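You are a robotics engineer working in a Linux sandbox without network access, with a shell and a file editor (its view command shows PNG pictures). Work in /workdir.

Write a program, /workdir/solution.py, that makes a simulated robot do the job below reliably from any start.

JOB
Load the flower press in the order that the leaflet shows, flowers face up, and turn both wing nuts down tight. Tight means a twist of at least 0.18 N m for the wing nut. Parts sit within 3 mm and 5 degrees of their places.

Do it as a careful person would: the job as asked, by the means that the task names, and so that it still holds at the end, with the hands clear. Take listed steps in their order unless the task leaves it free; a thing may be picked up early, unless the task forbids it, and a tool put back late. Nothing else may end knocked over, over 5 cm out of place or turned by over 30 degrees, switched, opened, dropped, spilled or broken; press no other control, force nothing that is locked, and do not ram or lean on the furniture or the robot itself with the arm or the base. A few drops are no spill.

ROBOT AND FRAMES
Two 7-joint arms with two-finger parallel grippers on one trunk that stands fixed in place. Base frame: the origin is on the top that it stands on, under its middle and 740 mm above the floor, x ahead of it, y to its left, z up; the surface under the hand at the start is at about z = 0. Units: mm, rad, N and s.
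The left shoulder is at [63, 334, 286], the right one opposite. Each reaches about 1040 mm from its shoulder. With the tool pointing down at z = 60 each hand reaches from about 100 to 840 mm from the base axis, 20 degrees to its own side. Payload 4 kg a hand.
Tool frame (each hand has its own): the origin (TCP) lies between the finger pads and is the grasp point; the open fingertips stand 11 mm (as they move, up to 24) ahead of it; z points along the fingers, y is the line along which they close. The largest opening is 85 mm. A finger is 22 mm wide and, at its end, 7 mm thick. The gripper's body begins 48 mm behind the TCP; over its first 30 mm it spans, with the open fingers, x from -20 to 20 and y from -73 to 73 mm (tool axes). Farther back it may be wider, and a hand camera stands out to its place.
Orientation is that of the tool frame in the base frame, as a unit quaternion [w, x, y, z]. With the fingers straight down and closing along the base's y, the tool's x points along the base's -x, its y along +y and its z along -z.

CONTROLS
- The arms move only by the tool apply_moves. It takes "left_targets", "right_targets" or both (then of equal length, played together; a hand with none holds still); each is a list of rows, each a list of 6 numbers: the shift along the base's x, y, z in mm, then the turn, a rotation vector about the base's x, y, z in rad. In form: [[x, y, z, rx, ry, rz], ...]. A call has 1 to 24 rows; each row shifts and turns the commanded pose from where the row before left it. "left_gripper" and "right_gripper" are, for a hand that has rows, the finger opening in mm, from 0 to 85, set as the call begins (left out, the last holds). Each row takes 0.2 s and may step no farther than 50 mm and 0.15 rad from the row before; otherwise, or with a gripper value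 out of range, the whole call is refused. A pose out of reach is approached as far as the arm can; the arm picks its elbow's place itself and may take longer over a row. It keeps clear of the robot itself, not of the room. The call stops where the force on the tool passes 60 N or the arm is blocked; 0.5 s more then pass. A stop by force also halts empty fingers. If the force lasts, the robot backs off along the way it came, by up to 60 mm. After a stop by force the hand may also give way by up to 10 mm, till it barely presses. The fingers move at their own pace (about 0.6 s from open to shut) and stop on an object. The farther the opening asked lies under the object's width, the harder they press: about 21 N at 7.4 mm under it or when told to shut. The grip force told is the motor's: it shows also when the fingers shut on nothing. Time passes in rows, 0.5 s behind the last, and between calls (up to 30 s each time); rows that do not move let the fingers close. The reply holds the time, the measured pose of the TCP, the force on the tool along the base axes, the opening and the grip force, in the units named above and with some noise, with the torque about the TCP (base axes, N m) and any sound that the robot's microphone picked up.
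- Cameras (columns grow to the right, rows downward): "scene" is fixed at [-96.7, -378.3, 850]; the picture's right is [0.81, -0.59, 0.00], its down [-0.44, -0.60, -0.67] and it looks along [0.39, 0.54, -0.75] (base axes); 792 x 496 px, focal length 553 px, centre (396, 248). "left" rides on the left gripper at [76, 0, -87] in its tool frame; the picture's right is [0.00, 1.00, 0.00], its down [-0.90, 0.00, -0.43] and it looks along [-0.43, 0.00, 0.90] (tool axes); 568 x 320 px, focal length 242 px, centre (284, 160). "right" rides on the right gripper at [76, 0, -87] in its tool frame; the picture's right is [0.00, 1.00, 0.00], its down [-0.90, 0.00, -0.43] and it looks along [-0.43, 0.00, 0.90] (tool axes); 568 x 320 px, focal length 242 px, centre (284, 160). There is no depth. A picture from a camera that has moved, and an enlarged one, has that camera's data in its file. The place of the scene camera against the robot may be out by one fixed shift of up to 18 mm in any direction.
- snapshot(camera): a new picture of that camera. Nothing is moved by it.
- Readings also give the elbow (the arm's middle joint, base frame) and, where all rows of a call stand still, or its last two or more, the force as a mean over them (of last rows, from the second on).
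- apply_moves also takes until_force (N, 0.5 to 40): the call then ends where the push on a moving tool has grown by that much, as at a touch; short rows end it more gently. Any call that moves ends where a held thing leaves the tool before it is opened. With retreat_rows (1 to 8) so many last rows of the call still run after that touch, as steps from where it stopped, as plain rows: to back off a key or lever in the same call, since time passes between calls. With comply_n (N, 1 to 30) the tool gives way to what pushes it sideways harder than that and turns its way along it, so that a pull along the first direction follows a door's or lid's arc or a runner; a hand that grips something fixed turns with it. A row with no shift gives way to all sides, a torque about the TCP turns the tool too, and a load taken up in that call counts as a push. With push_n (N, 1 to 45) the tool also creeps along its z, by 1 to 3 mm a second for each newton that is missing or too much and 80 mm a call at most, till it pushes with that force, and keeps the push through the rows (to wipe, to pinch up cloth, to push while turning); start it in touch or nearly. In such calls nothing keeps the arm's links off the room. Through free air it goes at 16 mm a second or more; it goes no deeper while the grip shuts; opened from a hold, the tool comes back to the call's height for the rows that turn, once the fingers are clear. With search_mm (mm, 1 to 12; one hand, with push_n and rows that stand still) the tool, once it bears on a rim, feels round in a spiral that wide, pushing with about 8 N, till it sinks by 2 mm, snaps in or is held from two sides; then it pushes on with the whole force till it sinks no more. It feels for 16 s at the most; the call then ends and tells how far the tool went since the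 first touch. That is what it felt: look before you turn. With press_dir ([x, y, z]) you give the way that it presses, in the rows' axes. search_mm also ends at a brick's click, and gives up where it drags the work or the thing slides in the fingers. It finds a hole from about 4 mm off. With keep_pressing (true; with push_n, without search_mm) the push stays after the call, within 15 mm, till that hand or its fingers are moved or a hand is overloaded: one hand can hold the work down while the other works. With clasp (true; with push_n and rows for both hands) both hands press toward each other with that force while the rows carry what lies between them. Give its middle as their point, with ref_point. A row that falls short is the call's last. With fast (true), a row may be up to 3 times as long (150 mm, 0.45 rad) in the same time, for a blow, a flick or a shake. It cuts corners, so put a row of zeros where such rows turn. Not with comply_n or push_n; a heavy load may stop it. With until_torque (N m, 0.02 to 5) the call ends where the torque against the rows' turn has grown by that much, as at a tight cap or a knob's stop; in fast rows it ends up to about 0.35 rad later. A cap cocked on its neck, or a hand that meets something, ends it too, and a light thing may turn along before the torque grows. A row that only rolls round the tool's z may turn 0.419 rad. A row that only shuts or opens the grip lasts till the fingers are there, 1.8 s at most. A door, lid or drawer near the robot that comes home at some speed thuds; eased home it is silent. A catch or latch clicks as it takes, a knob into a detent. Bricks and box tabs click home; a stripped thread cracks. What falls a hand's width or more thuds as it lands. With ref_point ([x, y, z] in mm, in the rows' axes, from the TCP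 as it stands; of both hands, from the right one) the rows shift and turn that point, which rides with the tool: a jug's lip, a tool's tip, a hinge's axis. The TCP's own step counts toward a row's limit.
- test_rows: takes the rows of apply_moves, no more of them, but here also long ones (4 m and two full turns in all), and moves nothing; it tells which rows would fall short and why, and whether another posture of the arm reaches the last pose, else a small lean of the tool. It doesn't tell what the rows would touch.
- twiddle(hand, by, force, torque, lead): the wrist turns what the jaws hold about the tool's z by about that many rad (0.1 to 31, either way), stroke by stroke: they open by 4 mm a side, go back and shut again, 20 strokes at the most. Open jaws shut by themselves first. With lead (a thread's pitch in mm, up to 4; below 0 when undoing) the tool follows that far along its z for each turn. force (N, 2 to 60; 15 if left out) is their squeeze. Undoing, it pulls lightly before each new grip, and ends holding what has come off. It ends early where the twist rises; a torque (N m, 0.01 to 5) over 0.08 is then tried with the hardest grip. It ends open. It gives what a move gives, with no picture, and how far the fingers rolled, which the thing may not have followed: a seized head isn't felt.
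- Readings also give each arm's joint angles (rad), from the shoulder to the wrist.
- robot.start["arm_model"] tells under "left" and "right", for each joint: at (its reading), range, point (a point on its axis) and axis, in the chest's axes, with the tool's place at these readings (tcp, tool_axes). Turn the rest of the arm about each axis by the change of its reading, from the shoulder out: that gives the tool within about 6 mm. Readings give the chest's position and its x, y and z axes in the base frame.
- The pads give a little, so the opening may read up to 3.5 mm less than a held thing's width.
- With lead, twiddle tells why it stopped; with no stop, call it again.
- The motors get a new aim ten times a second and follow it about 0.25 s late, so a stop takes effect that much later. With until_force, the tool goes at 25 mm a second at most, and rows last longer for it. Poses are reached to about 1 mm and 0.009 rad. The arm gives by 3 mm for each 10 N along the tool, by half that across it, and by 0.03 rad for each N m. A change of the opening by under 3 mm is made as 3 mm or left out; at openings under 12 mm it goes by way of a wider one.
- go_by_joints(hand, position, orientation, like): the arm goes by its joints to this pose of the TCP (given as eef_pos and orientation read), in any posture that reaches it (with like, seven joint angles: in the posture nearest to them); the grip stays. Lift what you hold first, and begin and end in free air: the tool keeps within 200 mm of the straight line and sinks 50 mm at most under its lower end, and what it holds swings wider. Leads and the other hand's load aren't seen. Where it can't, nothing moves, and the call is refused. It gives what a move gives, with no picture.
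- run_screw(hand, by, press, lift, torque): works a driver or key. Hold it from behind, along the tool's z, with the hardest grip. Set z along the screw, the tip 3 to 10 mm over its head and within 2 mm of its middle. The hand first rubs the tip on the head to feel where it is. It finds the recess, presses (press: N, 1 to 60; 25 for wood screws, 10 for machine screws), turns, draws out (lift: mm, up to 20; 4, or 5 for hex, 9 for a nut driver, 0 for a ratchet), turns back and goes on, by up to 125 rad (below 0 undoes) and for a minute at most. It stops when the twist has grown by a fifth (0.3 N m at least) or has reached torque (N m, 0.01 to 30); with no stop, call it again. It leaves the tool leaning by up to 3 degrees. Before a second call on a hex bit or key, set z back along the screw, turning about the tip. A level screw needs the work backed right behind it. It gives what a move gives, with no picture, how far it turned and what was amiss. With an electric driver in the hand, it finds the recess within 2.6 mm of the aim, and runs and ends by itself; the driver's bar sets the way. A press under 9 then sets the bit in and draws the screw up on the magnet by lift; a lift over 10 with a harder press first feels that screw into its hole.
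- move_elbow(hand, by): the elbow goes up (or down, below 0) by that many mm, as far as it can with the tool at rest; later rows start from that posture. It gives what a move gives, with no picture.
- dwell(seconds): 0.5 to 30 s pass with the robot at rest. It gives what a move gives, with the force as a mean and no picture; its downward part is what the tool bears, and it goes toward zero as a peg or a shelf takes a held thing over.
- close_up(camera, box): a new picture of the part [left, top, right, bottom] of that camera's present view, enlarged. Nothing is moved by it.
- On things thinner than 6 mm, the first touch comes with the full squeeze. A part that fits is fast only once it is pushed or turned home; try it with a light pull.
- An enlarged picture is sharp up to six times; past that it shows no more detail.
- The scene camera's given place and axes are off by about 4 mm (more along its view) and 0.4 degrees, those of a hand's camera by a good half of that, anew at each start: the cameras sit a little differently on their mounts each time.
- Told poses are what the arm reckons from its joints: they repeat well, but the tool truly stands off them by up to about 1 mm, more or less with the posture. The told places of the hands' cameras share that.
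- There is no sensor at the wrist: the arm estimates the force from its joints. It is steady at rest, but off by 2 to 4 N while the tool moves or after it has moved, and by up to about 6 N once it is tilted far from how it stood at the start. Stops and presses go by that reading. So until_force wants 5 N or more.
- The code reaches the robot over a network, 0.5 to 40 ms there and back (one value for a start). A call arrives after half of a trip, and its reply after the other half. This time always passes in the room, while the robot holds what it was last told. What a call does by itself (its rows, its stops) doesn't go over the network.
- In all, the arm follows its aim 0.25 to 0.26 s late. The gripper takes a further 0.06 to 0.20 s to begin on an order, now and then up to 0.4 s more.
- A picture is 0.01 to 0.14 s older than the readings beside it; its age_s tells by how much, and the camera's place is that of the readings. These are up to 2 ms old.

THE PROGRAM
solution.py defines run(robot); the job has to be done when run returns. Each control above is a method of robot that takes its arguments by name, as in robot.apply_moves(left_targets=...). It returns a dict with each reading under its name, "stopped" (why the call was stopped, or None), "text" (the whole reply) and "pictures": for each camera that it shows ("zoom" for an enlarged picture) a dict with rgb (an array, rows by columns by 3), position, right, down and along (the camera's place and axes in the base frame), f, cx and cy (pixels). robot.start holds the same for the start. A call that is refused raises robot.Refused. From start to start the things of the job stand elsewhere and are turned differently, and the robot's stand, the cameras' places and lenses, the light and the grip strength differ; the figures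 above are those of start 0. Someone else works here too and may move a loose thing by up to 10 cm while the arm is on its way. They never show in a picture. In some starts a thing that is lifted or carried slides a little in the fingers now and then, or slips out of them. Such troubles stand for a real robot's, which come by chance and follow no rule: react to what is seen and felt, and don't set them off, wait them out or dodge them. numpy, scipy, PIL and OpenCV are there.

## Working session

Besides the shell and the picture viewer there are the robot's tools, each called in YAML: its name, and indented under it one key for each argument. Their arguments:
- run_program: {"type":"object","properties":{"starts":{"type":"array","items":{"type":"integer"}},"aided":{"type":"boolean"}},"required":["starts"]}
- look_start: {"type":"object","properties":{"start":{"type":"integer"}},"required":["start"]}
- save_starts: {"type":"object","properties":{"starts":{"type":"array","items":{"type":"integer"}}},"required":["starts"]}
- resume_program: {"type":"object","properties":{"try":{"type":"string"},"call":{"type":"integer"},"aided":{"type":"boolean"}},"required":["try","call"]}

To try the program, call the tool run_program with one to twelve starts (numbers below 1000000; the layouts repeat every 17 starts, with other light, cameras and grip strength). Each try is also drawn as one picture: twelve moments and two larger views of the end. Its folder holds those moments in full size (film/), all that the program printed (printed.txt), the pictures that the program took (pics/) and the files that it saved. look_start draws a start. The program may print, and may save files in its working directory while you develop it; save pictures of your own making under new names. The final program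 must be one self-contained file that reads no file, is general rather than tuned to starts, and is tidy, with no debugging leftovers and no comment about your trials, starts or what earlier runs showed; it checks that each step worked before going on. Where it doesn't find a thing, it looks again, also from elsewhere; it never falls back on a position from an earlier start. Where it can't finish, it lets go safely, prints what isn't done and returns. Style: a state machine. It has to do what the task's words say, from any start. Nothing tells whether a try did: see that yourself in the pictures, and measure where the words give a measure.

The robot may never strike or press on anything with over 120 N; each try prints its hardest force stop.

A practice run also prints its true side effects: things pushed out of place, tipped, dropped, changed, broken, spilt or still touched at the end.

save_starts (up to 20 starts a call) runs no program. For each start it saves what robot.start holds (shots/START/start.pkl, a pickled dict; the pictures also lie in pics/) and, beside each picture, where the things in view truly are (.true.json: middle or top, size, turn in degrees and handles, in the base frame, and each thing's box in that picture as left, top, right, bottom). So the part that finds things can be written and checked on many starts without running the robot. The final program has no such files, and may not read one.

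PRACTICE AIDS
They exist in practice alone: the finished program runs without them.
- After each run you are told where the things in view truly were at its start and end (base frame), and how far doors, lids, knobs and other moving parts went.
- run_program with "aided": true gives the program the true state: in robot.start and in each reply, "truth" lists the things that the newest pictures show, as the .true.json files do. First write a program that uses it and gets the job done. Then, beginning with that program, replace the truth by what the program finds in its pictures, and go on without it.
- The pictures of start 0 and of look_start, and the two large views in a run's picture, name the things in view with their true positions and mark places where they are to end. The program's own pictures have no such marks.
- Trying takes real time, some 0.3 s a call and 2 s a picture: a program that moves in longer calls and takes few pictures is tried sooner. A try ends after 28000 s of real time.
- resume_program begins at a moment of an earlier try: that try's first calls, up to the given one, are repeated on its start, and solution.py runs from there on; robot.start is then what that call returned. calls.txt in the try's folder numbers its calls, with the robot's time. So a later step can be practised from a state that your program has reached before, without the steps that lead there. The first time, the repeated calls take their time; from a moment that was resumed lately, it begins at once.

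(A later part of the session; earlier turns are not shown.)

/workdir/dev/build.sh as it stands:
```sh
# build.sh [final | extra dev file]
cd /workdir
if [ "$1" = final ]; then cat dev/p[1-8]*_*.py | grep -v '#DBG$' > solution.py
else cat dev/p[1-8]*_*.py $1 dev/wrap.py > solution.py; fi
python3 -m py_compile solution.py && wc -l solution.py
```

```bash
cd /workdir; cat dev/p1_base.py dev/p2_arms.py
```

```text
"""Load a flower press in the leaflet's order and tighten its two wing nuts.

The leaflet's order is: vent card, violet blotter, felt pad, daisy blotter, vent card, top board.
Each part is found by its colours, measured by its edges from near by, threaded onto the two posts
and checked. Each nut is then set on a post and turned by half turns until its twist is ample.

The file goes from the arms, the kit's measures and the pictures to the choice of grips, what is
known about the table, and last the state machine (Job) that does the work.
Lengths are in mm, angles in rad, and poses are 4 x 4 matrices in the base frame.
"""
import collections
import contextlib
import copy
import itertools
from dataclasses import dataclass
from typing import Callable

import cv2
import numpy as np
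from scipy.spatial.transform import Rotation


# ---------------------------------------------------------------------------------------------
# Rigid frames
# ---------------------------------------------------------------------------------------------

DOWN = np.diag([1.0, -1.0, -1.0, 1.0])


def shift(x, y, z):
    pose = np.eye(4)
    pose[:3, 3] = x, y, z
    return pose


def turn(x, y, z):
    pose = np.eye(4)
    pose[:3, :3] = cv2.Rodrigues(np.array([x, y, z], float))[0]
    return pose


def nudge(step):
    """The pose of six numbers: a shift, then a rotation vector."""
    return shift(*step[:3]) @ turn(*step[3:])


def grid(*axes):
    """All points that these coordinates make."""
    return np.array(list(itertools.product(*axes)), float)


def inverse(pose):
    result = np.eye(4)
    result[:3, :3] = pose[:3, :3].T
    result[:3, 3] = -pose[:3, :3].T @ pose[:3, 3]
    return result


def apply(pose, points):
    return np.asarray(points, float) @ pose[:3, :3].T + pose[:3, 3]


def difference(goal, start):
    """The shift and the rotation vector, in base axes, that lead from one pose to another."""
    spin = Rotation.from_matrix(goal[:3, :3] @ start[:3, :3].T).as_rotvec()
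    return np.r_[goal[:3, 3] - start[:3, 3], spin]


def moved(pose, step):
    """The pose shifted and turned, in base axes, about its own origin."""
    result = turn(*step[3:]) @ pose
    result[:3, 3] = pose[:3, 3] + step[:3]
    return result


def raised(pose, height):
    return shift(0, 0, height) @ pose


def wrap(angle, period=2 * np.pi):
    return (angle + period / 2) % period - period / 2


def heading(pose):
    """The yaw of a thing that lies about flat, or of a tool that points down or ahead."""
    up = 1 if pose[2, 2] > 0.5 else -1
    return np.arctan2(pose[1, 0] - up * pose[0, 1], pose[0, 0] + up * pose[1, 1])


def tilt(pose):
    return np.arccos(np.clip(pose[2, 2], -1, 1))


def flat_pose(x, y, z, yaw):
    return shift(x, y, z) @ turn(0, 0, yaw)


def tool_pose(x, y, z, yaw, lean=0.0):
    """Fingers down, the camera's side toward yaw; a positive lean lifts the camera."""
    return flat_pose(x, y, z, yaw) @ DOWN @ turn(0, lean, 0)


def either_way(pose):
    """A part looks and fits the same after half a turn."""
    return [pose, pose @ turn(0, 0, np.pi)]


def aligned(pose, other):
    return max(either_way(pose), key=lambda way: way[:3, 0] @ other[:3, 0])


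def first(items):
    return items[0]


class Trouble(Exception):
    """A step did not work, and the state machine has to look at things anew."""


# ---------------------------------------------------------------------------------------------
# The arms
# ---------------------------------------------------------------------------------------------

SIDES = ("left", "right")
FULL_OPENING = 85.0
FINGER_HALF_WIDTH = 11.0
ROW_SHIFT, ROW_TURN, ROW_ROLL = 42.0, 0.14, 0.2
ROWS_PER_CALL, ROWS_PER_LEG = 24, 7
FREE_HEIGHT = 350.0
STILL = [0.0] * 6
TOUCH_FORCE = 6.0
SAG, GIVE_WAY = 0.3, 0.06
ROUGHLY = 45.0
WOUND_UP = 1.2

# How far a way may swell outward and upward, in the order of preference.
DETOURS = (0, 0), (0, 70), (70, 0), (-70, 0), (70, 70), (-70, 70), (-140, 40), (0, 170), (120, 170), (0, 280)

# The hand camera's nominal place on the tool; its axes are the picture's right, down and along.
CAMERA_MOUNT = np.array([[0.0, -0.9021, -0.4314, 76.0],
                         [1.0, 0.0, 0.0, 0.0],
                         [0.0, -0.4314, 0.9021, -87.0],
                         [0.0, 0.0, 0.0, 1.0]])

# The table's mat lies a little turned against the robot. Walls stand along its right and far edges.
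MAT_AXES, MAT_SIZE = turn(0, 0, 0.2), np.array([780.0, 1055.0])
MAT_CORNER = (-40.0, -505.0)

# Where a hand waits, out of the other's way, with its camera over its half of the table.
WAITING = {"left": tool_pose(270, 570, 440, 1.75, 0.0), "right": tool_pose(330, -260, 450, -1.4, 0.2)}


def fingertip(opening):
    """How far the fingertips stand ahead of the TCP; they swing on links of 57 mm."""
    return np.sqrt(57.15 ** 2 - (opening / 2 - 5.2) ** 2) - 32.3


def leans_far(pose):
    return pose[2, 2] > -0.6


def righted(pose):
    """A tool that leans far must be righted before it swings round, or else its wrist flips over."""
    return tool_pose(*apply(pose, (0, 0, -150)), heading(pose)) if leans_far(pose) else pose


def row_count(step, pace):
    return max(1, int(np.ceil(max(np.linalg.norm(step[:3]) / pace, np.linalg.norm(step[3:]) / ROW_TURN))))


def split(step, pace):
    """Equal rows that make up a step."""
    count = row_count(step, pace)
    return [step / count] * count


def capsule(start, end, radius, count):
    """Balls (x, y, z, radius) along a line."""
    return np.c_[np.linspace(start, end, count), np.full(count, float(radius))]


def gap(balls, others):
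    if not len(balls) or not len(others):
        return np.inf
    distance = np.linalg.norm(balls[:, None, :3] - others[None, :, :3], axis=2)
    return (distance - balls[:, None, 3] - others[None, :, 3]).min()


def hand_balls(opening):
    """The fingers, the gripper, the hand camera and the wrist's housing, in the tool frame."""
    balls = [(0, 0, -68, 36), (0, 0, -105, 42), (0, 0, -145, 42), (84, 0, -102, 26),
             (56, 24, -165, 27), (56, -24, -165, 27)]
    for side in (-1, 1):
        balls += [(0, side * (opening / 2 + 8), 0, 13), (0, side * (opening / 2.4 + 18), -28, 19),
                  (0, side * (opening / 5 + 34), -58, 22)]
    return np.array(balls, float)


MAST = np.vstack([capsule((-8, 0, 5), (-8, 0, 40), 52, 2), capsule((-90, 0, 105), (55, 0, 105), 31, 6),
                  capsule((0, 0, 115), (-190, 0, 900), 22, 22)])


class Arm:
    """One arm: what it can reach, and the moves that it makes."""

    def __init__(self, rig, side):
        self.rig, self.side = rig, side
        model = rig.robot.start["arm_model"][side]
        points = np.array(model["point"]) + rig.reading["chest position"]
        self.sign = -np.sign(model["axis"][0][2])
        self.shoulder = np.r_[points[0, :2], points[1, 2]]
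        self.upper = np.linalg.norm(points[3] - points[1])
        self.fore = np.linalg.norm(points[5] - points[3])
        self.wrist_to_tool = np.linalg.norm(np.subtract(model["tcp"], model["point"][5]))
        self.column = capsule(self.shoulder * [1, 1, 0.1], self.shoulder, 48, 13)
        self.mount = CAMERA_MOUNT
        self.calibrated = False
        self.load = np.zeros((0, 4))

    @property
    def other(self):
        return self.rig.arms[SIDES[self.side == "left"]]

    def read(self, name):
        return self.rig.reading[f"{self.side}_{name}"]

    @property
    def pose(self):
        pose = shift(*self.read("eef_pos"))
        pose[:3, :3] = Rotation.from_quat(np.roll(self.read("orientation"), -1)).as_matrix()
        return pose

    @property
    def opening(self):
        return self.read("opening")

    # What is in reach

    def wrist(self, pose):
        return pose[:3, 3] - pose[:3, 2] * self.wrist_to_tool

    def posture(self, pose):
        """The joint angles and the elbow's place for a pose, with the elbow up."""
        way = self.wrist(pose) - self.shoulder
        bearing, out = np.arctan2(way[1], way[0]), np.hypot(way[0], way[1])
        bend = np.arccos(np.clip((way @ way - self.upper ** 2 - self.fore ** 2) / (2 * self.upper * self.fore), -1, 1))
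        lift = np.arctan2(out, way[2]) - np.arctan2(self.fore * np.sin(bend), self.upper + self.fore * np.cos(bend))
        rest = (turn(0, -lift - bend, 0) @ turn(0, 0, -bearing) @ pose)[:3, :3] * [-1, -1, 1]
        joints = np.array([-self.sign * bearing, lift, 0.0, bend, self.sign * np.arctan2(rest[1, 2], rest[0, 2]),
                           tilt(rest), self.sign * np.arctan2(rest[2, 1], -rest[2, 0])])
        elbow = self.shoulder + self.upper * np.r_[np.sin(lift) * np.array([np.cos(bearing), np.sin(bearing)]),
                                                   np.cos(lift)]
        return joints, elbow

    def limbs(self, pose, elbow):
        wrist = self.wrist(pose)
        return np.vstack([capsule(self.shoulder, elbow, 48, 8), capsule(elbow, wrist, 46, 6),
                          capsule(wrist, apply(pose, (0, 0, -150)), 42, 4)])

    @staticmethod
    def hand(pose, opening, load):
        balls = np.vstack([hand_balls(opening), load])
        return np.c_[apply(pose, balls[:, :3]), balls[:, 3]]

    def body(self, with_hand=True):
        """Balls that cover the arm as it stands now."""
        limbs = np.vstack([self.column, self.limbs(self.pose, np.array(self.read("elbow")))])
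        return np.vstack([limbs, self.hand(self.pose, self.opening, self.load)]) if with_hand else limbs[:-4]

    def waiting_body(self):
        pose = WAITING[self.side]
        balls = np.vstack([self.limbs(pose, self.posture(pose)[1]), self.hand(pose, FULL_OPENING, self.load)])
        return np.vstack([self.column, balls + (0, 0, 0, 15)])

    def strain(self, pose, opening=60.0, load=None):
        """Near 0 for an easy pose; it passes 1 where joints run out or the arm comes too close to something."""
        joints, elbow = self.posture(pose)
        limbs = self.limbs(pose, elbow)
        load = self.load if load is None else load
        hand = self.hand(pose, opening, load)
        other = self.other.waiting_body()
        fixed = np.vstack([MAST, self.rig.furniture, other])
        moving = np.vstack([limbs[2:], hand])
        room = min(gap(moving, fixed), gap(hand, np.vstack([self.column, limbs[:6]])),
                   np.min(self.rig.margins(moving[:, :3])[:, 1:3] - moving[:, 3:]))
        # The robot keeps itself clear of its own body, but not what it carries.
        load_room = gap(hand[len(hand) - len(load):], np.vstack([fixed, self.column]))
        height = (hand[:6, 2] - hand[:6, 3]).min()
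        shares = [(abs(joints[0]) - 1.9) / 0.7, (joints[3] - 2.25) / 0.23, (0.9 - joints[3]) / 0.5,
                  (abs(joints[4]) - 0.8) / 0.9, (0.45 - joints[5]) / 0.33, (joints[5] - 1.8) / 0.19,
                  (abs(joints[6]) - 2.4) / 0.52, (30 - room) / 32, (45 - gap(moving, other)) / 25,
                  (28 - load_room) / 8, (55 - height) / 30]
        return float(np.sum(np.maximum(shares, 0) ** 2))

    # Moves

    def command(self, rows, opening=None, **options):
        """Play rows, in as many calls as they need. Returns why they stopped, or None."""
        if opening is not None:
            options[f"{self.side}_gripper"] = float(opening)
        for index in range(0, len(rows), ROWS_PER_CALL):
            chunk = [[float(value) for value in row] for row in rows[index:index + ROWS_PER_CALL]]
            reply = self.rig.call("apply_moves", **{f"{self.side}_targets": chunk}, **options)
            if reply["stopped"]:
                return reply["stopped"]
        return None

    def check(self, stopped):
        """An empty hand's stop for a lost load only means that its fingers had touched something."""
        if stopped and (len(self.load) or "left the tool" not in stopped):
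            raise Trouble(f"the {self.side} hand {stopped.split(';')[0]}")

    def line(self, goal, pace=ROW_SHIFT, opening=None, **options):
        return self.command(split(difference(goal, self.pose), pace), opening, **options)

    def error(self, goal):
        """How far the tool is off a pose, with a turn counted as the shift it makes 100 mm away."""
        step = difference(goal, self.pose)
        return np.hypot(np.linalg.norm(step[:3]), 100 * np.linalg.norm(step[3:]))

    def reach(self, goal, pace=ROW_SHIFT, opening=None, within=6.0):
        """A straight move through free air that has to arrive, corrected until it is close enough."""
        for _ in range(4):
            self.check(self.line(goal, pace, opening))
            if self.error(goal) < within:
                return
        if self.error(goal) > max(within, 2.5):
            raise Trouble(f"the {self.side} hand falls short by {self.error(goal):.0f} mm")

    def feel_down_to(self, goal, pace=5.0):
        """Go slowly toward a pose until something is touched. Returns the height still missing."""
        self.line(goal, pace, until_force=TOUCH_FORCE)
        return self.pose[2, 3] - goal[2, 3]

    def set_fingers(self, opening):
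        self.command([STILL], opening)
        return self.opening

    def roll(self, angle, push=None):
        """Turn the tool about the vertical. Under a push it also gives way to the side force that it feels."""
        count = int(np.ceil(abs(angle) / ROW_ROLL))
        rows = [[0, 0, 0, 0, 0, angle / count] for _ in range(count)]
        if push:
            give = GIVE_WAY * np.array(self.read("wrist_force")[:2])
            self.check(self.command([[*give, 0, 0, 0, 0]] + rows, push_n=push, keep_pressing=True))
        else:
            self.check(self.command(rows))

    def ease_off(self):
        """Take back a push, so that the tool does not plunge when its fingers open."""
        self.command([[0, 0, np.clip(SAG * self.read("wrist_force")[2], 0.1, 10), 0, 0, 0], STILL])

    def rise_to(self, height):
        pose = self.pose
        if pose[2, 3] < height - 3:
            self.line(raised(pose, height - pose[2, 3]), pace=25.0)

    def raise_elbow(self):
        """Turning the tool swings the elbow aside, where it could meet the leaflet or a wall."""
        for _ in range(2):
            if np.linalg.norm(self.posture(self.pose)[1] - self.read("elbow")) > 55:
                self.rig.call("move_elbow", hand=self.side, by=200.0)

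    def arc(self, start, goal, bulge, hump):
        """Poses, a row apart, that swing the wrist round the shoulder and keep the last joint off its stop."""
        def spread(pose):
            way = self.wrist(pose) - self.shoulder
            bearing, yaw = np.arctan2(way[1], way[0]), heading(pose)
            lean = difference(inverse(tool_pose(0, 0, 0, yaw)) @ pose, np.eye(4))[3:]
            return np.r_[bearing, np.hypot(way[0], way[1]), pose[2, 3], wrap(yaw - bearing), lean]

        def gather(share):
            bearing, out, height, roll, *lean = source + share * (target - source)
            swell = np.sin(np.pi * share)
            pose = tool_pose(0, 0, 0, bearing + roll) @ turn(*lean)
            pose[:2, 3] = (self.shoulder[:2] + (out + bulge * swell) * np.array([np.cos(bearing), np.sin(bearing)])
                           + pose[:2, 2] * self.wrist_to_tool)
            pose[2, 3] = height + hump * swell ** 0.7
            return pose

        source, target = spread(start), spread(goal)
        if abs(source[3]) > 2.2:
            stop = -self.sign * np.sign(self.read("joint angles")[6]) * np.pi
            source[3] = wrap(source[3] - stop) + stop
        count = 1
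        while True:
            poses = [gather(share) for share in np.linspace(0, 1, count + 1)]
            excess = max(row_count(difference(b, a), ROW_SHIFT) for a, b in zip(poses, poses[1:]))
            if excess <= 1:
                return poses[1:]
            count += max(1, count // 5)

    def follow(self, poses, opening):
        """Pass through poses in short calls, with the elbow kept up. Returns how many the tool has kept to."""
        count = ROWS_PER_LEG // (2 if any(map(leans_far, [self.pose] + poses)) else 1)
        for index in range(0, len(poses), count):
            self.raise_elbow()
            leg = [self.pose] + poses[index:index + count]
            rows = [row for a, b in zip(leg, leg[1:]) for row in split(difference(b, a), 1.15 * ROW_SHIFT)]
            self.check(self.command(rows, opening))
            if self.error(leg[-1]) > 60:
                return index
        self.raise_elbow()
        return len(poses)

    def go_by_joints(self, goal):
        quaternion = np.roll(Rotation.from_matrix(goal[:3, :3]).as_quat(), 1)
        try:
            self.rig.call("go_by_joints", hand=self.side, position=goal[:3, 3].tolist(),
                          orientation=quaternion.tolist(), like=self.posture(goal)[0].tolist())
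        except self.rig.robot.Refused as refusal:
            raise Trouble(f"the {self.side} hand has no way there: {refusal}") from None

    def route(self, goal):
        """The easiest of a few arcs to a pose above the things on the table, as (cost, poses)."""
        start, ways = self.pose, []
        ends = max(self.strain(start, self.opening), self.strain(goal, self.opening))
        for bulge, hump in DETOURS:
            poses = self.arc(start, goal, bulge, hump)
            worst = max(self.strain(pose, self.opening) for pose in poses)
            ways.append((worst + (abs(bulge) + hump) / 500, poses))
            if worst < ends + 0.2:
                break
        return min(ways, key=first)

    def swing(self, goal, opening, within):
        """Go by an arc. Where the arm gets stuck, it comes back the same way and goes by its joints."""
        start, poses = self.pose, self.route(goal)[1]
        passed = self.follow(poses, opening)
        if passed < len(poses):
            self.follow(poses[:max(passed - 2, 0)][::-1] + [start], opening)
            self.rise_to(FREE_HEIGHT)
            self.go_by_joints(raised(goal, max(0, FREE_HEIGHT - goal[2, 3])))
        if self.error(goal) > within:
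            self.reach(goal, opening=opening, within=within)

    def travel(self, goal, opening=None, within=6.0):
        for pose in filter(leans_far, (self.pose, goal)):
            self.swing(righted(pose), opening, ROUGHLY)
        self.swing(goal, opening, within)

    def unwind(self):
        """With the upper arm turned half round, the shoulder would soon meet its stop. A step ahead turns it back."""
        with contextlib.suppress(Trouble):
            self.go_by_joints(shift(140, 0, -60) @ WAITING[self.side])
        self.travel(WAITING[self.side], within=ROUGHLY)

    def withdraw(self):
        goal = WAITING[self.side]
        if self.error(goal) > ROUGHLY:
            self.rise_to(130)
            self.travel(goal, None if len(self.load) else FULL_OPENING, ROUGHLY)
            if abs(self.read("joint angles")[2]) > WOUND_UP and not len(self.load):
                self.unwind()


class Rig:
    """The robot, its newest readings, and what stands in the arms' way."""

    def __init__(self, robot):
        self.robot = robot
        self.reading = robot.start
        self.furniture = np.zeros((0, 4))
        self.mat_corner = np.array(MAT_CORNER)
        self.mat_tones = {}
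        self.arms = {side: Arm(self, side) for side in SIDES}

    def margins(self, points):
        """How far points lie inside the mat's near, right, far and left edges."""
        inside = apply(inverse(MAT_AXES), points)[..., :2] - self.mat_corner
        return np.concatenate([inside, MAT_SIZE - inside], axis=-1)

    def on_mat(self, points):
        return self.margins(points).min(axis=-1) > 15

    def call(self, control, **arguments):
        reply = getattr(self.robot, control)(**arguments)
        if "clock" in reply:
            self.reading = reply
        return reply
```

```bash
cd /workdir; sh dev/build.sh final; wc -l solution.py; cat dev/p4_views.py dev/p5_find.py
```

```text
2211 solution.py
2211 solution.py


# ---------------------------------------------------------------------------------------------
# Pictures
# ---------------------------------------------------------------------------------------------

# The middle and the spread of each colour's tones (see View.measure_tones).
COLOURS = {"mat": ((0.0, 0.0, -0.1), (0.07, 0.07, 0.45)),
           "pale": ((0.11, -0.18, 0.45), (0.06, 0.07, 0.28)),
           "green": ((-0.26, -0.47, 0.05), (0.10, 0.13, 0.40)),
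           "pink": ((0.48, 0.01, 0.12), (0.12, 0.09, 0.35)),
           "violet": ((0.45, 0.55, -0.5), (0.15, 0.20, 0.35)),
           "orange": ((0.45, -0.52, -0.1), (0.07, 0.10, 0.30)),
           "beech": ((0.28, -0.46, 0.3), (0.05, 0.10, 0.18)),
           "gold": ((0.37, -1.05, -0.3), (0.13, 0.27, 0.55))}
LABEL = {name: number for number, name in enumerate(COLOURS)}
NO_COLOUR, UNSEEN = -1, -2


def finger_solids(opening):
    """Corner points of convex solids that cover the fingers, in the tool frame."""
    pad, tip = opening / 2, fingertip(opening)
    sections = [[(11.5, pad - 0.5, tip), (11.5, pad + 8, tip), (11.5, pad - 0.5, tip - 39)],
                [(9, pad + 4, tip - 4), (9, pad + 15, tip - 9), (13, pad + 23, tip - 40), (13, pad, tip - 38)],
                [(18, pad - 1, tip - 43), (13, pad + 25, tip - 38), (18, 72, -65), (18, 12, -70)],
                [(17, 0, -49), (17, 40, -49), (17, 40, -70), (17, 0, -70)]]
    return [np.array([(way * x, side * y, z) for x, y, z in section for way in (-1, 1)])
            for section in sections for side in (-1, 1)]


class View:
    """A picture, the pose of its camera, and the pixels that the robot hides."""

    def __init__(self, picture, rig, arm=None):
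        self.rig, self.arm, self.focal = rig, arm, picture["f"]
        self.centre = np.array([picture["cx"], picture["cy"]]) - 0.5
        self.rgb = np.asarray(picture["rgb"], np.float32)
        self.size = np.array(self.rgb.shape[1::-1])
        self.told = shift(*picture["position"])
        self.told[:3, :3] = np.c_[picture["right"], picture["down"], picture["along"]]
        self.tool = arm.pose if arm else None
        self.trust = 1.0 if arm else 0.85
        self.free = self.mask(np.vstack([MAST] + [each.body(each is not arm) for each in rig.arms.values()]))
        if arm:
            for solid in finger_solids(arm.opening):
                self.hide(apply(self.tool, solid))
        self.tones = self.measure_tones()
        self.labels = self.name_colours()

    @property
    def pose(self):
        return self.tool @ self.arm.mount if self.arm else self.told

    def project(self, points, pose=None):
        seen = apply(inverse(self.pose if pose is None else pose), points)
        return seen[..., :2] / np.maximum(seen[..., 2:], 1.0) * self.focal + self.centre

    def rays(self, stride):
        """Unit directions of every so many pixels."""
        columns, rows = np.meshgrid(*(np.arange(stride / 2 - 0.5, size, stride) for size in self.size))
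        rays = np.dstack([columns - self.centre[0], rows - self.centre[1], np.full(rows.shape, self.focal)])
        return rays @ self.pose[:3, :3].T / np.linalg.norm(rays, axis=2, keepdims=True)

    def mask(self, balls):
        way = balls[:, :3] - self.pose[:3, 3]
        tangent = np.sum(way ** 2, axis=1) - (balls[:, 3] + 4) ** 2
        hidden = np.any(self.rays(4) @ way[tangent > 0].T > np.sqrt(tangent[tangent > 0]), axis=2)
        return cv2.resize(np.uint8(~hidden), self.size.tolist(), interpolation=cv2.INTER_NEAREST)

    def hide(self, solid):
        """Take the picture of a convex solid out of the usable pixels."""
        outline = cv2.convexHull(np.int32(np.clip(self.project(solid), -9000, 9000).round()))
        cv2.fillConvexPoly(self.free, outline, 0)

    @staticmethod
    def sample(image, pixels):
        flat = np.float32(pixels).reshape(-1, pixels.shape[-2], 2)
        return cv2.remap(image, flat, None, cv2.INTER_LINEAR).reshape(pixels.shape[:-1] + image.shape[2:])

    def shows(self, pixels):
        return self.sample(self.free * 255, pixels) > 250

    def measure_tones(self):
        """Logarithms of red over green, of blue over green and of green, each less that of the table's mat."""
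        logs = np.log(cv2.GaussianBlur(self.rgb, (0, 0), 0.6) + 8)
        tones = np.dstack([logs[..., 0] - logs[..., 1], logs[..., 2] - logs[..., 1], logs[..., 1]])
        rays, eye, memory = self.rays(4), self.pose[:3, 3], self.rig.mat_tones
        pixels = self.project(eye + rays * 100)
        usable = self.rig.on_mat(eye - rays * eye[2] / np.minimum(rays[..., 2:], -0.01)) & self.shows(pixels)
        table = self.sample(tones, pixels)[usable]
        if self.arm not in memory and len(table) > 200:
            by_blueness = table[np.argsort(table[:, 1] - table[:, 0])]
            memory[self.arm] = np.median(by_blueness[int(0.6 * len(table)):int(0.9 * len(table))], axis=0)
        usual = memory.get(self.arm, np.float32([-0.04, 0.1, 4.8]))
        mat = table[np.all(np.abs(table - usual) < (0.06, 0.06, 0.6), axis=1)]
        return tones - (np.median(mat, axis=0) if len(mat) > 200 else usual)

    def name_colours(self):
        """The number of each pixel's nearest colour, or NO_COLOUR."""
        distances = np.array([np.sum(((self.tones - np.float32(middle)) / np.float32(spread)) ** 2, axis=2)
                              for middle, spread in COLOURS.values()])
        labels = np.where(distances.min(axis=0) < 14, distances.argmin(axis=0), NO_COLOUR)
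        # Near the top of a camera's range, pale things lose the tint that tells them from the mat.
        level = self.rgb[..., :2].min(axis=2)
        labels[(level > 245) | (level > 205) & (labels == LABEL["mat"]) & (self.tones[..., 2] > 0.33)] = LABEL["pale"]
        return labels.astype(np.int8)

    def colours_at(self, points):
        """The colour's number at each point, or UNSEEN."""
        pixels = np.rint(self.project(points)).astype(np.int32)
        inside = np.all((pixels >= 0) & (pixels < self.size), axis=-1)
        columns, rows = np.moveaxis(pixels * inside[..., None], -1, 0)
        return np.where(inside & (self.free[rows, columns] > 0), self.labels[rows, columns], UNSEEN)

    def covers(self, thing):
        return np.mean(self.colours_at(apply(thing.pose, border(thing.kind, 0, thing.kind.height))) != UNSEEN) > 0.8

    def without(self, *solids):
        """The same picture, less what these solids hide."""
        view = copy.copy(self)
        view.free = self.free.copy()
        for solid in solids:
            view.hide(solid)
        return view


def look(rig, arm=None):
    """A picture by a hand's camera, or else by the scene camera."""
    camera = arm.side if arm else "scene"
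    return View(rig.call("snapshot", camera=camera)["pictures"][camera], rig, arm)


def look_closely(arm, point, size):
    """An enlarged picture, so many mm high, round a point."""
    lens = arm.rig.robot.start["pictures"][arm.side]
    seen = apply(inverse(arm.pose @ arm.mount), point)
    whole = np.array(np.shape(lens["rgb"])[1::-1])
    half = np.minimum(np.array([1.4, 1.0]) * size / 2 * lens["f"] / max(seen[2], 60), whole / 2)
    middle = np.clip(seen[:2] / max(seen[2], 60) * lens["f"] + (lens["cx"], lens["cy"]), half, whole - half)
    box = [int(edge) for edge in (*middle - half, *middle + half)]
    return View(arm.rig.call("close_up", camera=arm.side, box=box)["pictures"]["zoom"], arm.rig, arm)


# ---------------------------------------------------------------------------------------------
# Finding things by their colours. A pattern is a list of (points, colour, whether it is wanted).
# ---------------------------------------------------------------------------------------------

RASTER = 8


def border(kind, margin, height):
    """Points along a part's outline, a margin outside it."""
    length, width = kind.half[:2] + margin
    return np.vstack([grid(np.linspace(-length, length, 9), (-width, width), (height,)),
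                      grid((-length, length), np.linspace(-0.6 * width, 0.6 * width, 4), (height,))])


def petals(kind):
    """Points on each of the flowers, or doilies, that a layer has on its face."""
    return np.array([grid(np.add(x, (-8, -6, 6, 8)), (-2, 0, 2), (kind.height,)) for x in kind.spots])


def part_pattern(kind):
    """Only its flowers tell the violet blotter from a vent card, and only doilies the top board from the base."""
    pattern = [(np.vstack([border(kind, -4, kind.height), border(kind, -9, kind.height)]), kind.colour, True),
               (border(kind, 7, kind.height), kind.colour, False)]
    if kind is VIOLET:
        pattern.append((np.vstack(petals(VIOLET)), VIOLET.marks, True))
    if kind is BASE:
        pattern.append((np.vstack(petals(BOARD)), BOARD.marks, False))
    return pattern


def press_pattern(top, height):
    """The base, with the upper face of its topmost layer at this height."""
    if top is BASE:
        return part_pattern(BASE)
    rim = [] if top is BOARD else [(border(BASE, -3, BASE.height), "orange", True)]
    return rim + [(np.vstack([border(top, -4, height), border(top, -9, height)]), top.colour, True),
                  (border(BASE, 9, BASE.height), "orange", False)]


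def leaflet_pattern():
    """The sheet's lower edge and its sides, and the two brown drawings in its bottom row."""
    edge = np.linspace(-200, 200, 17)
    drawings = np.vstack([on_leaflet(np.linspace(30, 170, 5), (25, 75)), on_leaflet((-135, -120), (52, 60)),
                          on_leaflet((-105, -90, -75), (36, 42))])
    paper = np.vstack([on_leaflet((-185, -25), (20, 45, 70)), on_leaflet((-202, 202), (40, 80, 130, 190))])
    return [(drawings, "orange", True), (paper, "pale", True), (grid(edge, (-20,), (0,)), "pale", False)]


def likeness(views, pattern, places, height):
    """From 0 to 1, how well the pictures show a pattern at each of the places (x, y, yaw)."""
    cos, sin = np.cos(places[:, 2:]), np.sin(places[:, 2:])
    score = np.ones(len(places))
    for points, colour, wanted in pattern:
        x, y, z = points.T
        world = np.dstack([places[:, :1] + cos * x - sin * y, places[:, 1:2] + sin * x + cos * y,
                           np.broadcast_to(z + height, (len(places), len(z)))])
        labels = np.hstack([view.colours_at(world) for view in views])
        seen = np.sum(labels != UNSEEN, axis=1)
        right = np.sum(labels == LABEL[colour], axis=1)
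        right = right if wanted else seen - right
        score *= right / np.maximum(seen, (0.7 if wanted else 0.5) * len(points))
    return score


def search(views, pattern, seeds, yaws, height, count):
    """The best few distinct matches of a pattern, as (likeness, pose)."""
    places = np.c_[np.repeat(seeds, len(yaws), axis=0), np.tile(yaws, len(seeds))]
    scores, found = likeness(views, pattern, places, height), []
    for _ in range(count if len(places) else 0):
        if scores.max() < 0.2:
            break
        place = places[scores.argmax()]
        scores[np.linalg.norm(places[:, :2] - place[:2], axis=1) < 40] = 0
        for size in (4.0, 2.0, 1.0):
            near = place + grid(*[range(-2, 3)] * 3) * (size, size, size / 100)
            local = likeness(views, pattern, near, height)
            place = near[local > local.max() - 0.02].mean(axis=0)
        found.append((local.max(), flat_pose(place[0], place[1], height, place[2])))
    return sorted(found, key=lambda match: -match[0])


def table_points(height):
    """A raster, along the mat's axes, of all places where the mat can lie."""
    return apply(MAT_AXES, np.dstack(np.meshgrid(np.arange(0, 760, RASTER), np.arange(-760, 600, RASTER), [height])))


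def seeds_of(view, colour, height):
    """Places on the mat with a good share of a colour about them."""
    points = table_points(height)
    share = cv2.blur(np.float32(view.colours_at(points) == LABEL[colour]), (7, 7))
    return points[(share > 0.25) & view.rig.on_mat(points)][:, :2]


def find_mat_edge(views):
    """Where the mat's right edge lies across the table; in doubt, nearer to the robot."""
    points = table_points(0)
    bare = np.any([view.colours_at(points) == LABEL["mat"] for view in views], axis=0)
    count, patches = cv2.connectedComponents(cv2.morphologyEx(np.uint8(bare), cv2.MORPH_OPEN, np.ones((3, 3))))
    if count < 2:
        return 0.0
    across = points[patches == 1 + np.bincount(patches.ravel())[1:].argmax()] @ MAT_AXES[:3, 1]
    return max(across.min(), across.max() - MAT_SIZE[1])


HALF_TURN = np.arange(0, np.pi, np.pi / 24)


def find_leaflet(views):
    """The best match of the leaflet, as (likeness, pose). By itself the scene camera judges its distance badly."""
    seeds, yaws = grid(np.arange(300, 740, 16), np.arange(-480, 590, 24)), np.arange(-2.5, -0.6, 0.1)
    groups = (1.0, views), (0.9, [view for view in views if view.arm]), (0.65, [view for view in views if not view.arm])
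    matches = [(trust * score, pose) for trust, group in groups
               for score, pose in search(group, leaflet_pattern(), seeds, yaws, 0.0, 3)]
    return max(matches, key=first, default=(0.0, None))


def find_press(view, top, height):
    """The best match of the press, as (likeness, pose)."""
    seeds = seeds_of(view, top.colour, height)
    return (search([view], press_pattern(top, height), seeds, HALF_TURN, 0.0, 3) + [(0.0, None)])[0]


def face_shown(views, kind, pose):
    """Of the flowers that a layer at this pose would show, the share that the pictures do show."""
    if not kind.spots:
        return 1.0
    spots = [spot[spot != UNSEEN] for view in views for spot in view.colours_at(apply(pose, petals(kind)))]
    return np.mean([np.mean(spot == LABEL[kind.marks]) > 0.2 for spot in spots if len(spot) > 8] or 0.0)


def find_layers(view, height=10.0):
    """The cards and the top board that a picture shows."""
    found = []
    for kind in dict.fromkeys(LAYERS):
        seeds = seeds_of(view, kind.colour, height + kind.height)
        for score, pose in search([view], part_pattern(kind), seeds, HALF_TURN, height, 5 if kind is VENT else 3):
            if score > 0.4 and not (kind is VENT and face_shown([view], VIOLET, pose)):
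                found.append(Thing(kind, pose, face_shown([view], kind, pose) > 0, score))
    return found


def brassiness(tones):
    """About 0.4 for brass, and 0.1 for the shaded wood whose colour is much like it."""
    return -tones[..., 0] - tones[..., 1]


def gold_patches(view, height):
    """The rays to gold patches that would have about a nut's size at this height."""
    gold, found = view.labels == LABEL["gold"], []
    for mask in (gold, gold & (brassiness(view.tones) > 0.3)):
        mask = cv2.morphologyEx(np.uint8(mask) & view.free, cv2.MORPH_CLOSE, np.ones((3, 3)))
        _, _, stats, centres = cv2.connectedComponentsWithStats(mask)
        rays = np.c_[(centres[1:] - view.centre) / view.focal, np.ones(len(centres) - 1)] @ view.pose[:3, :3].T
        depths = (height - view.pose[2, 3]) / np.minimum(rays[:, 2], -0.01)
        areas = stats[1:, cv2.CC_STAT_AREA] * (depths / view.focal) ** 2
        found += [ray / np.linalg.norm(ray) for area, ray in zip(areas, rays) if 70 < area < 1000]
    return found


def find_nuts(view, height=0.0):
    """The wing nuts that a picture shows, taken to stand at this height."""
    found, eye = [], view.pose[:3, 3]
    for ray in gold_patches(view, height + NUT_MIDDLE):
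        place = eye + ray * (height + NUT_MIDDLE - eye[2]) / ray[2]
        core = place + np.vstack([circle(12) * radius for radius in (4, 6, 8)])
        tones = view.sample(view.tones, view.project(core))
        depth = min((-np.median(tones[:, 1]) - 0.35) / 0.25, (np.median(brassiness(tones)) - 0.1) / 0.15, 1)
        score = depth * np.mean(view.colours_at(core) == LABEL["gold"])
        if score > 0.3:
            found.append(Thing(NUT, shift(*place[:2], height), True, score))
    return found
```

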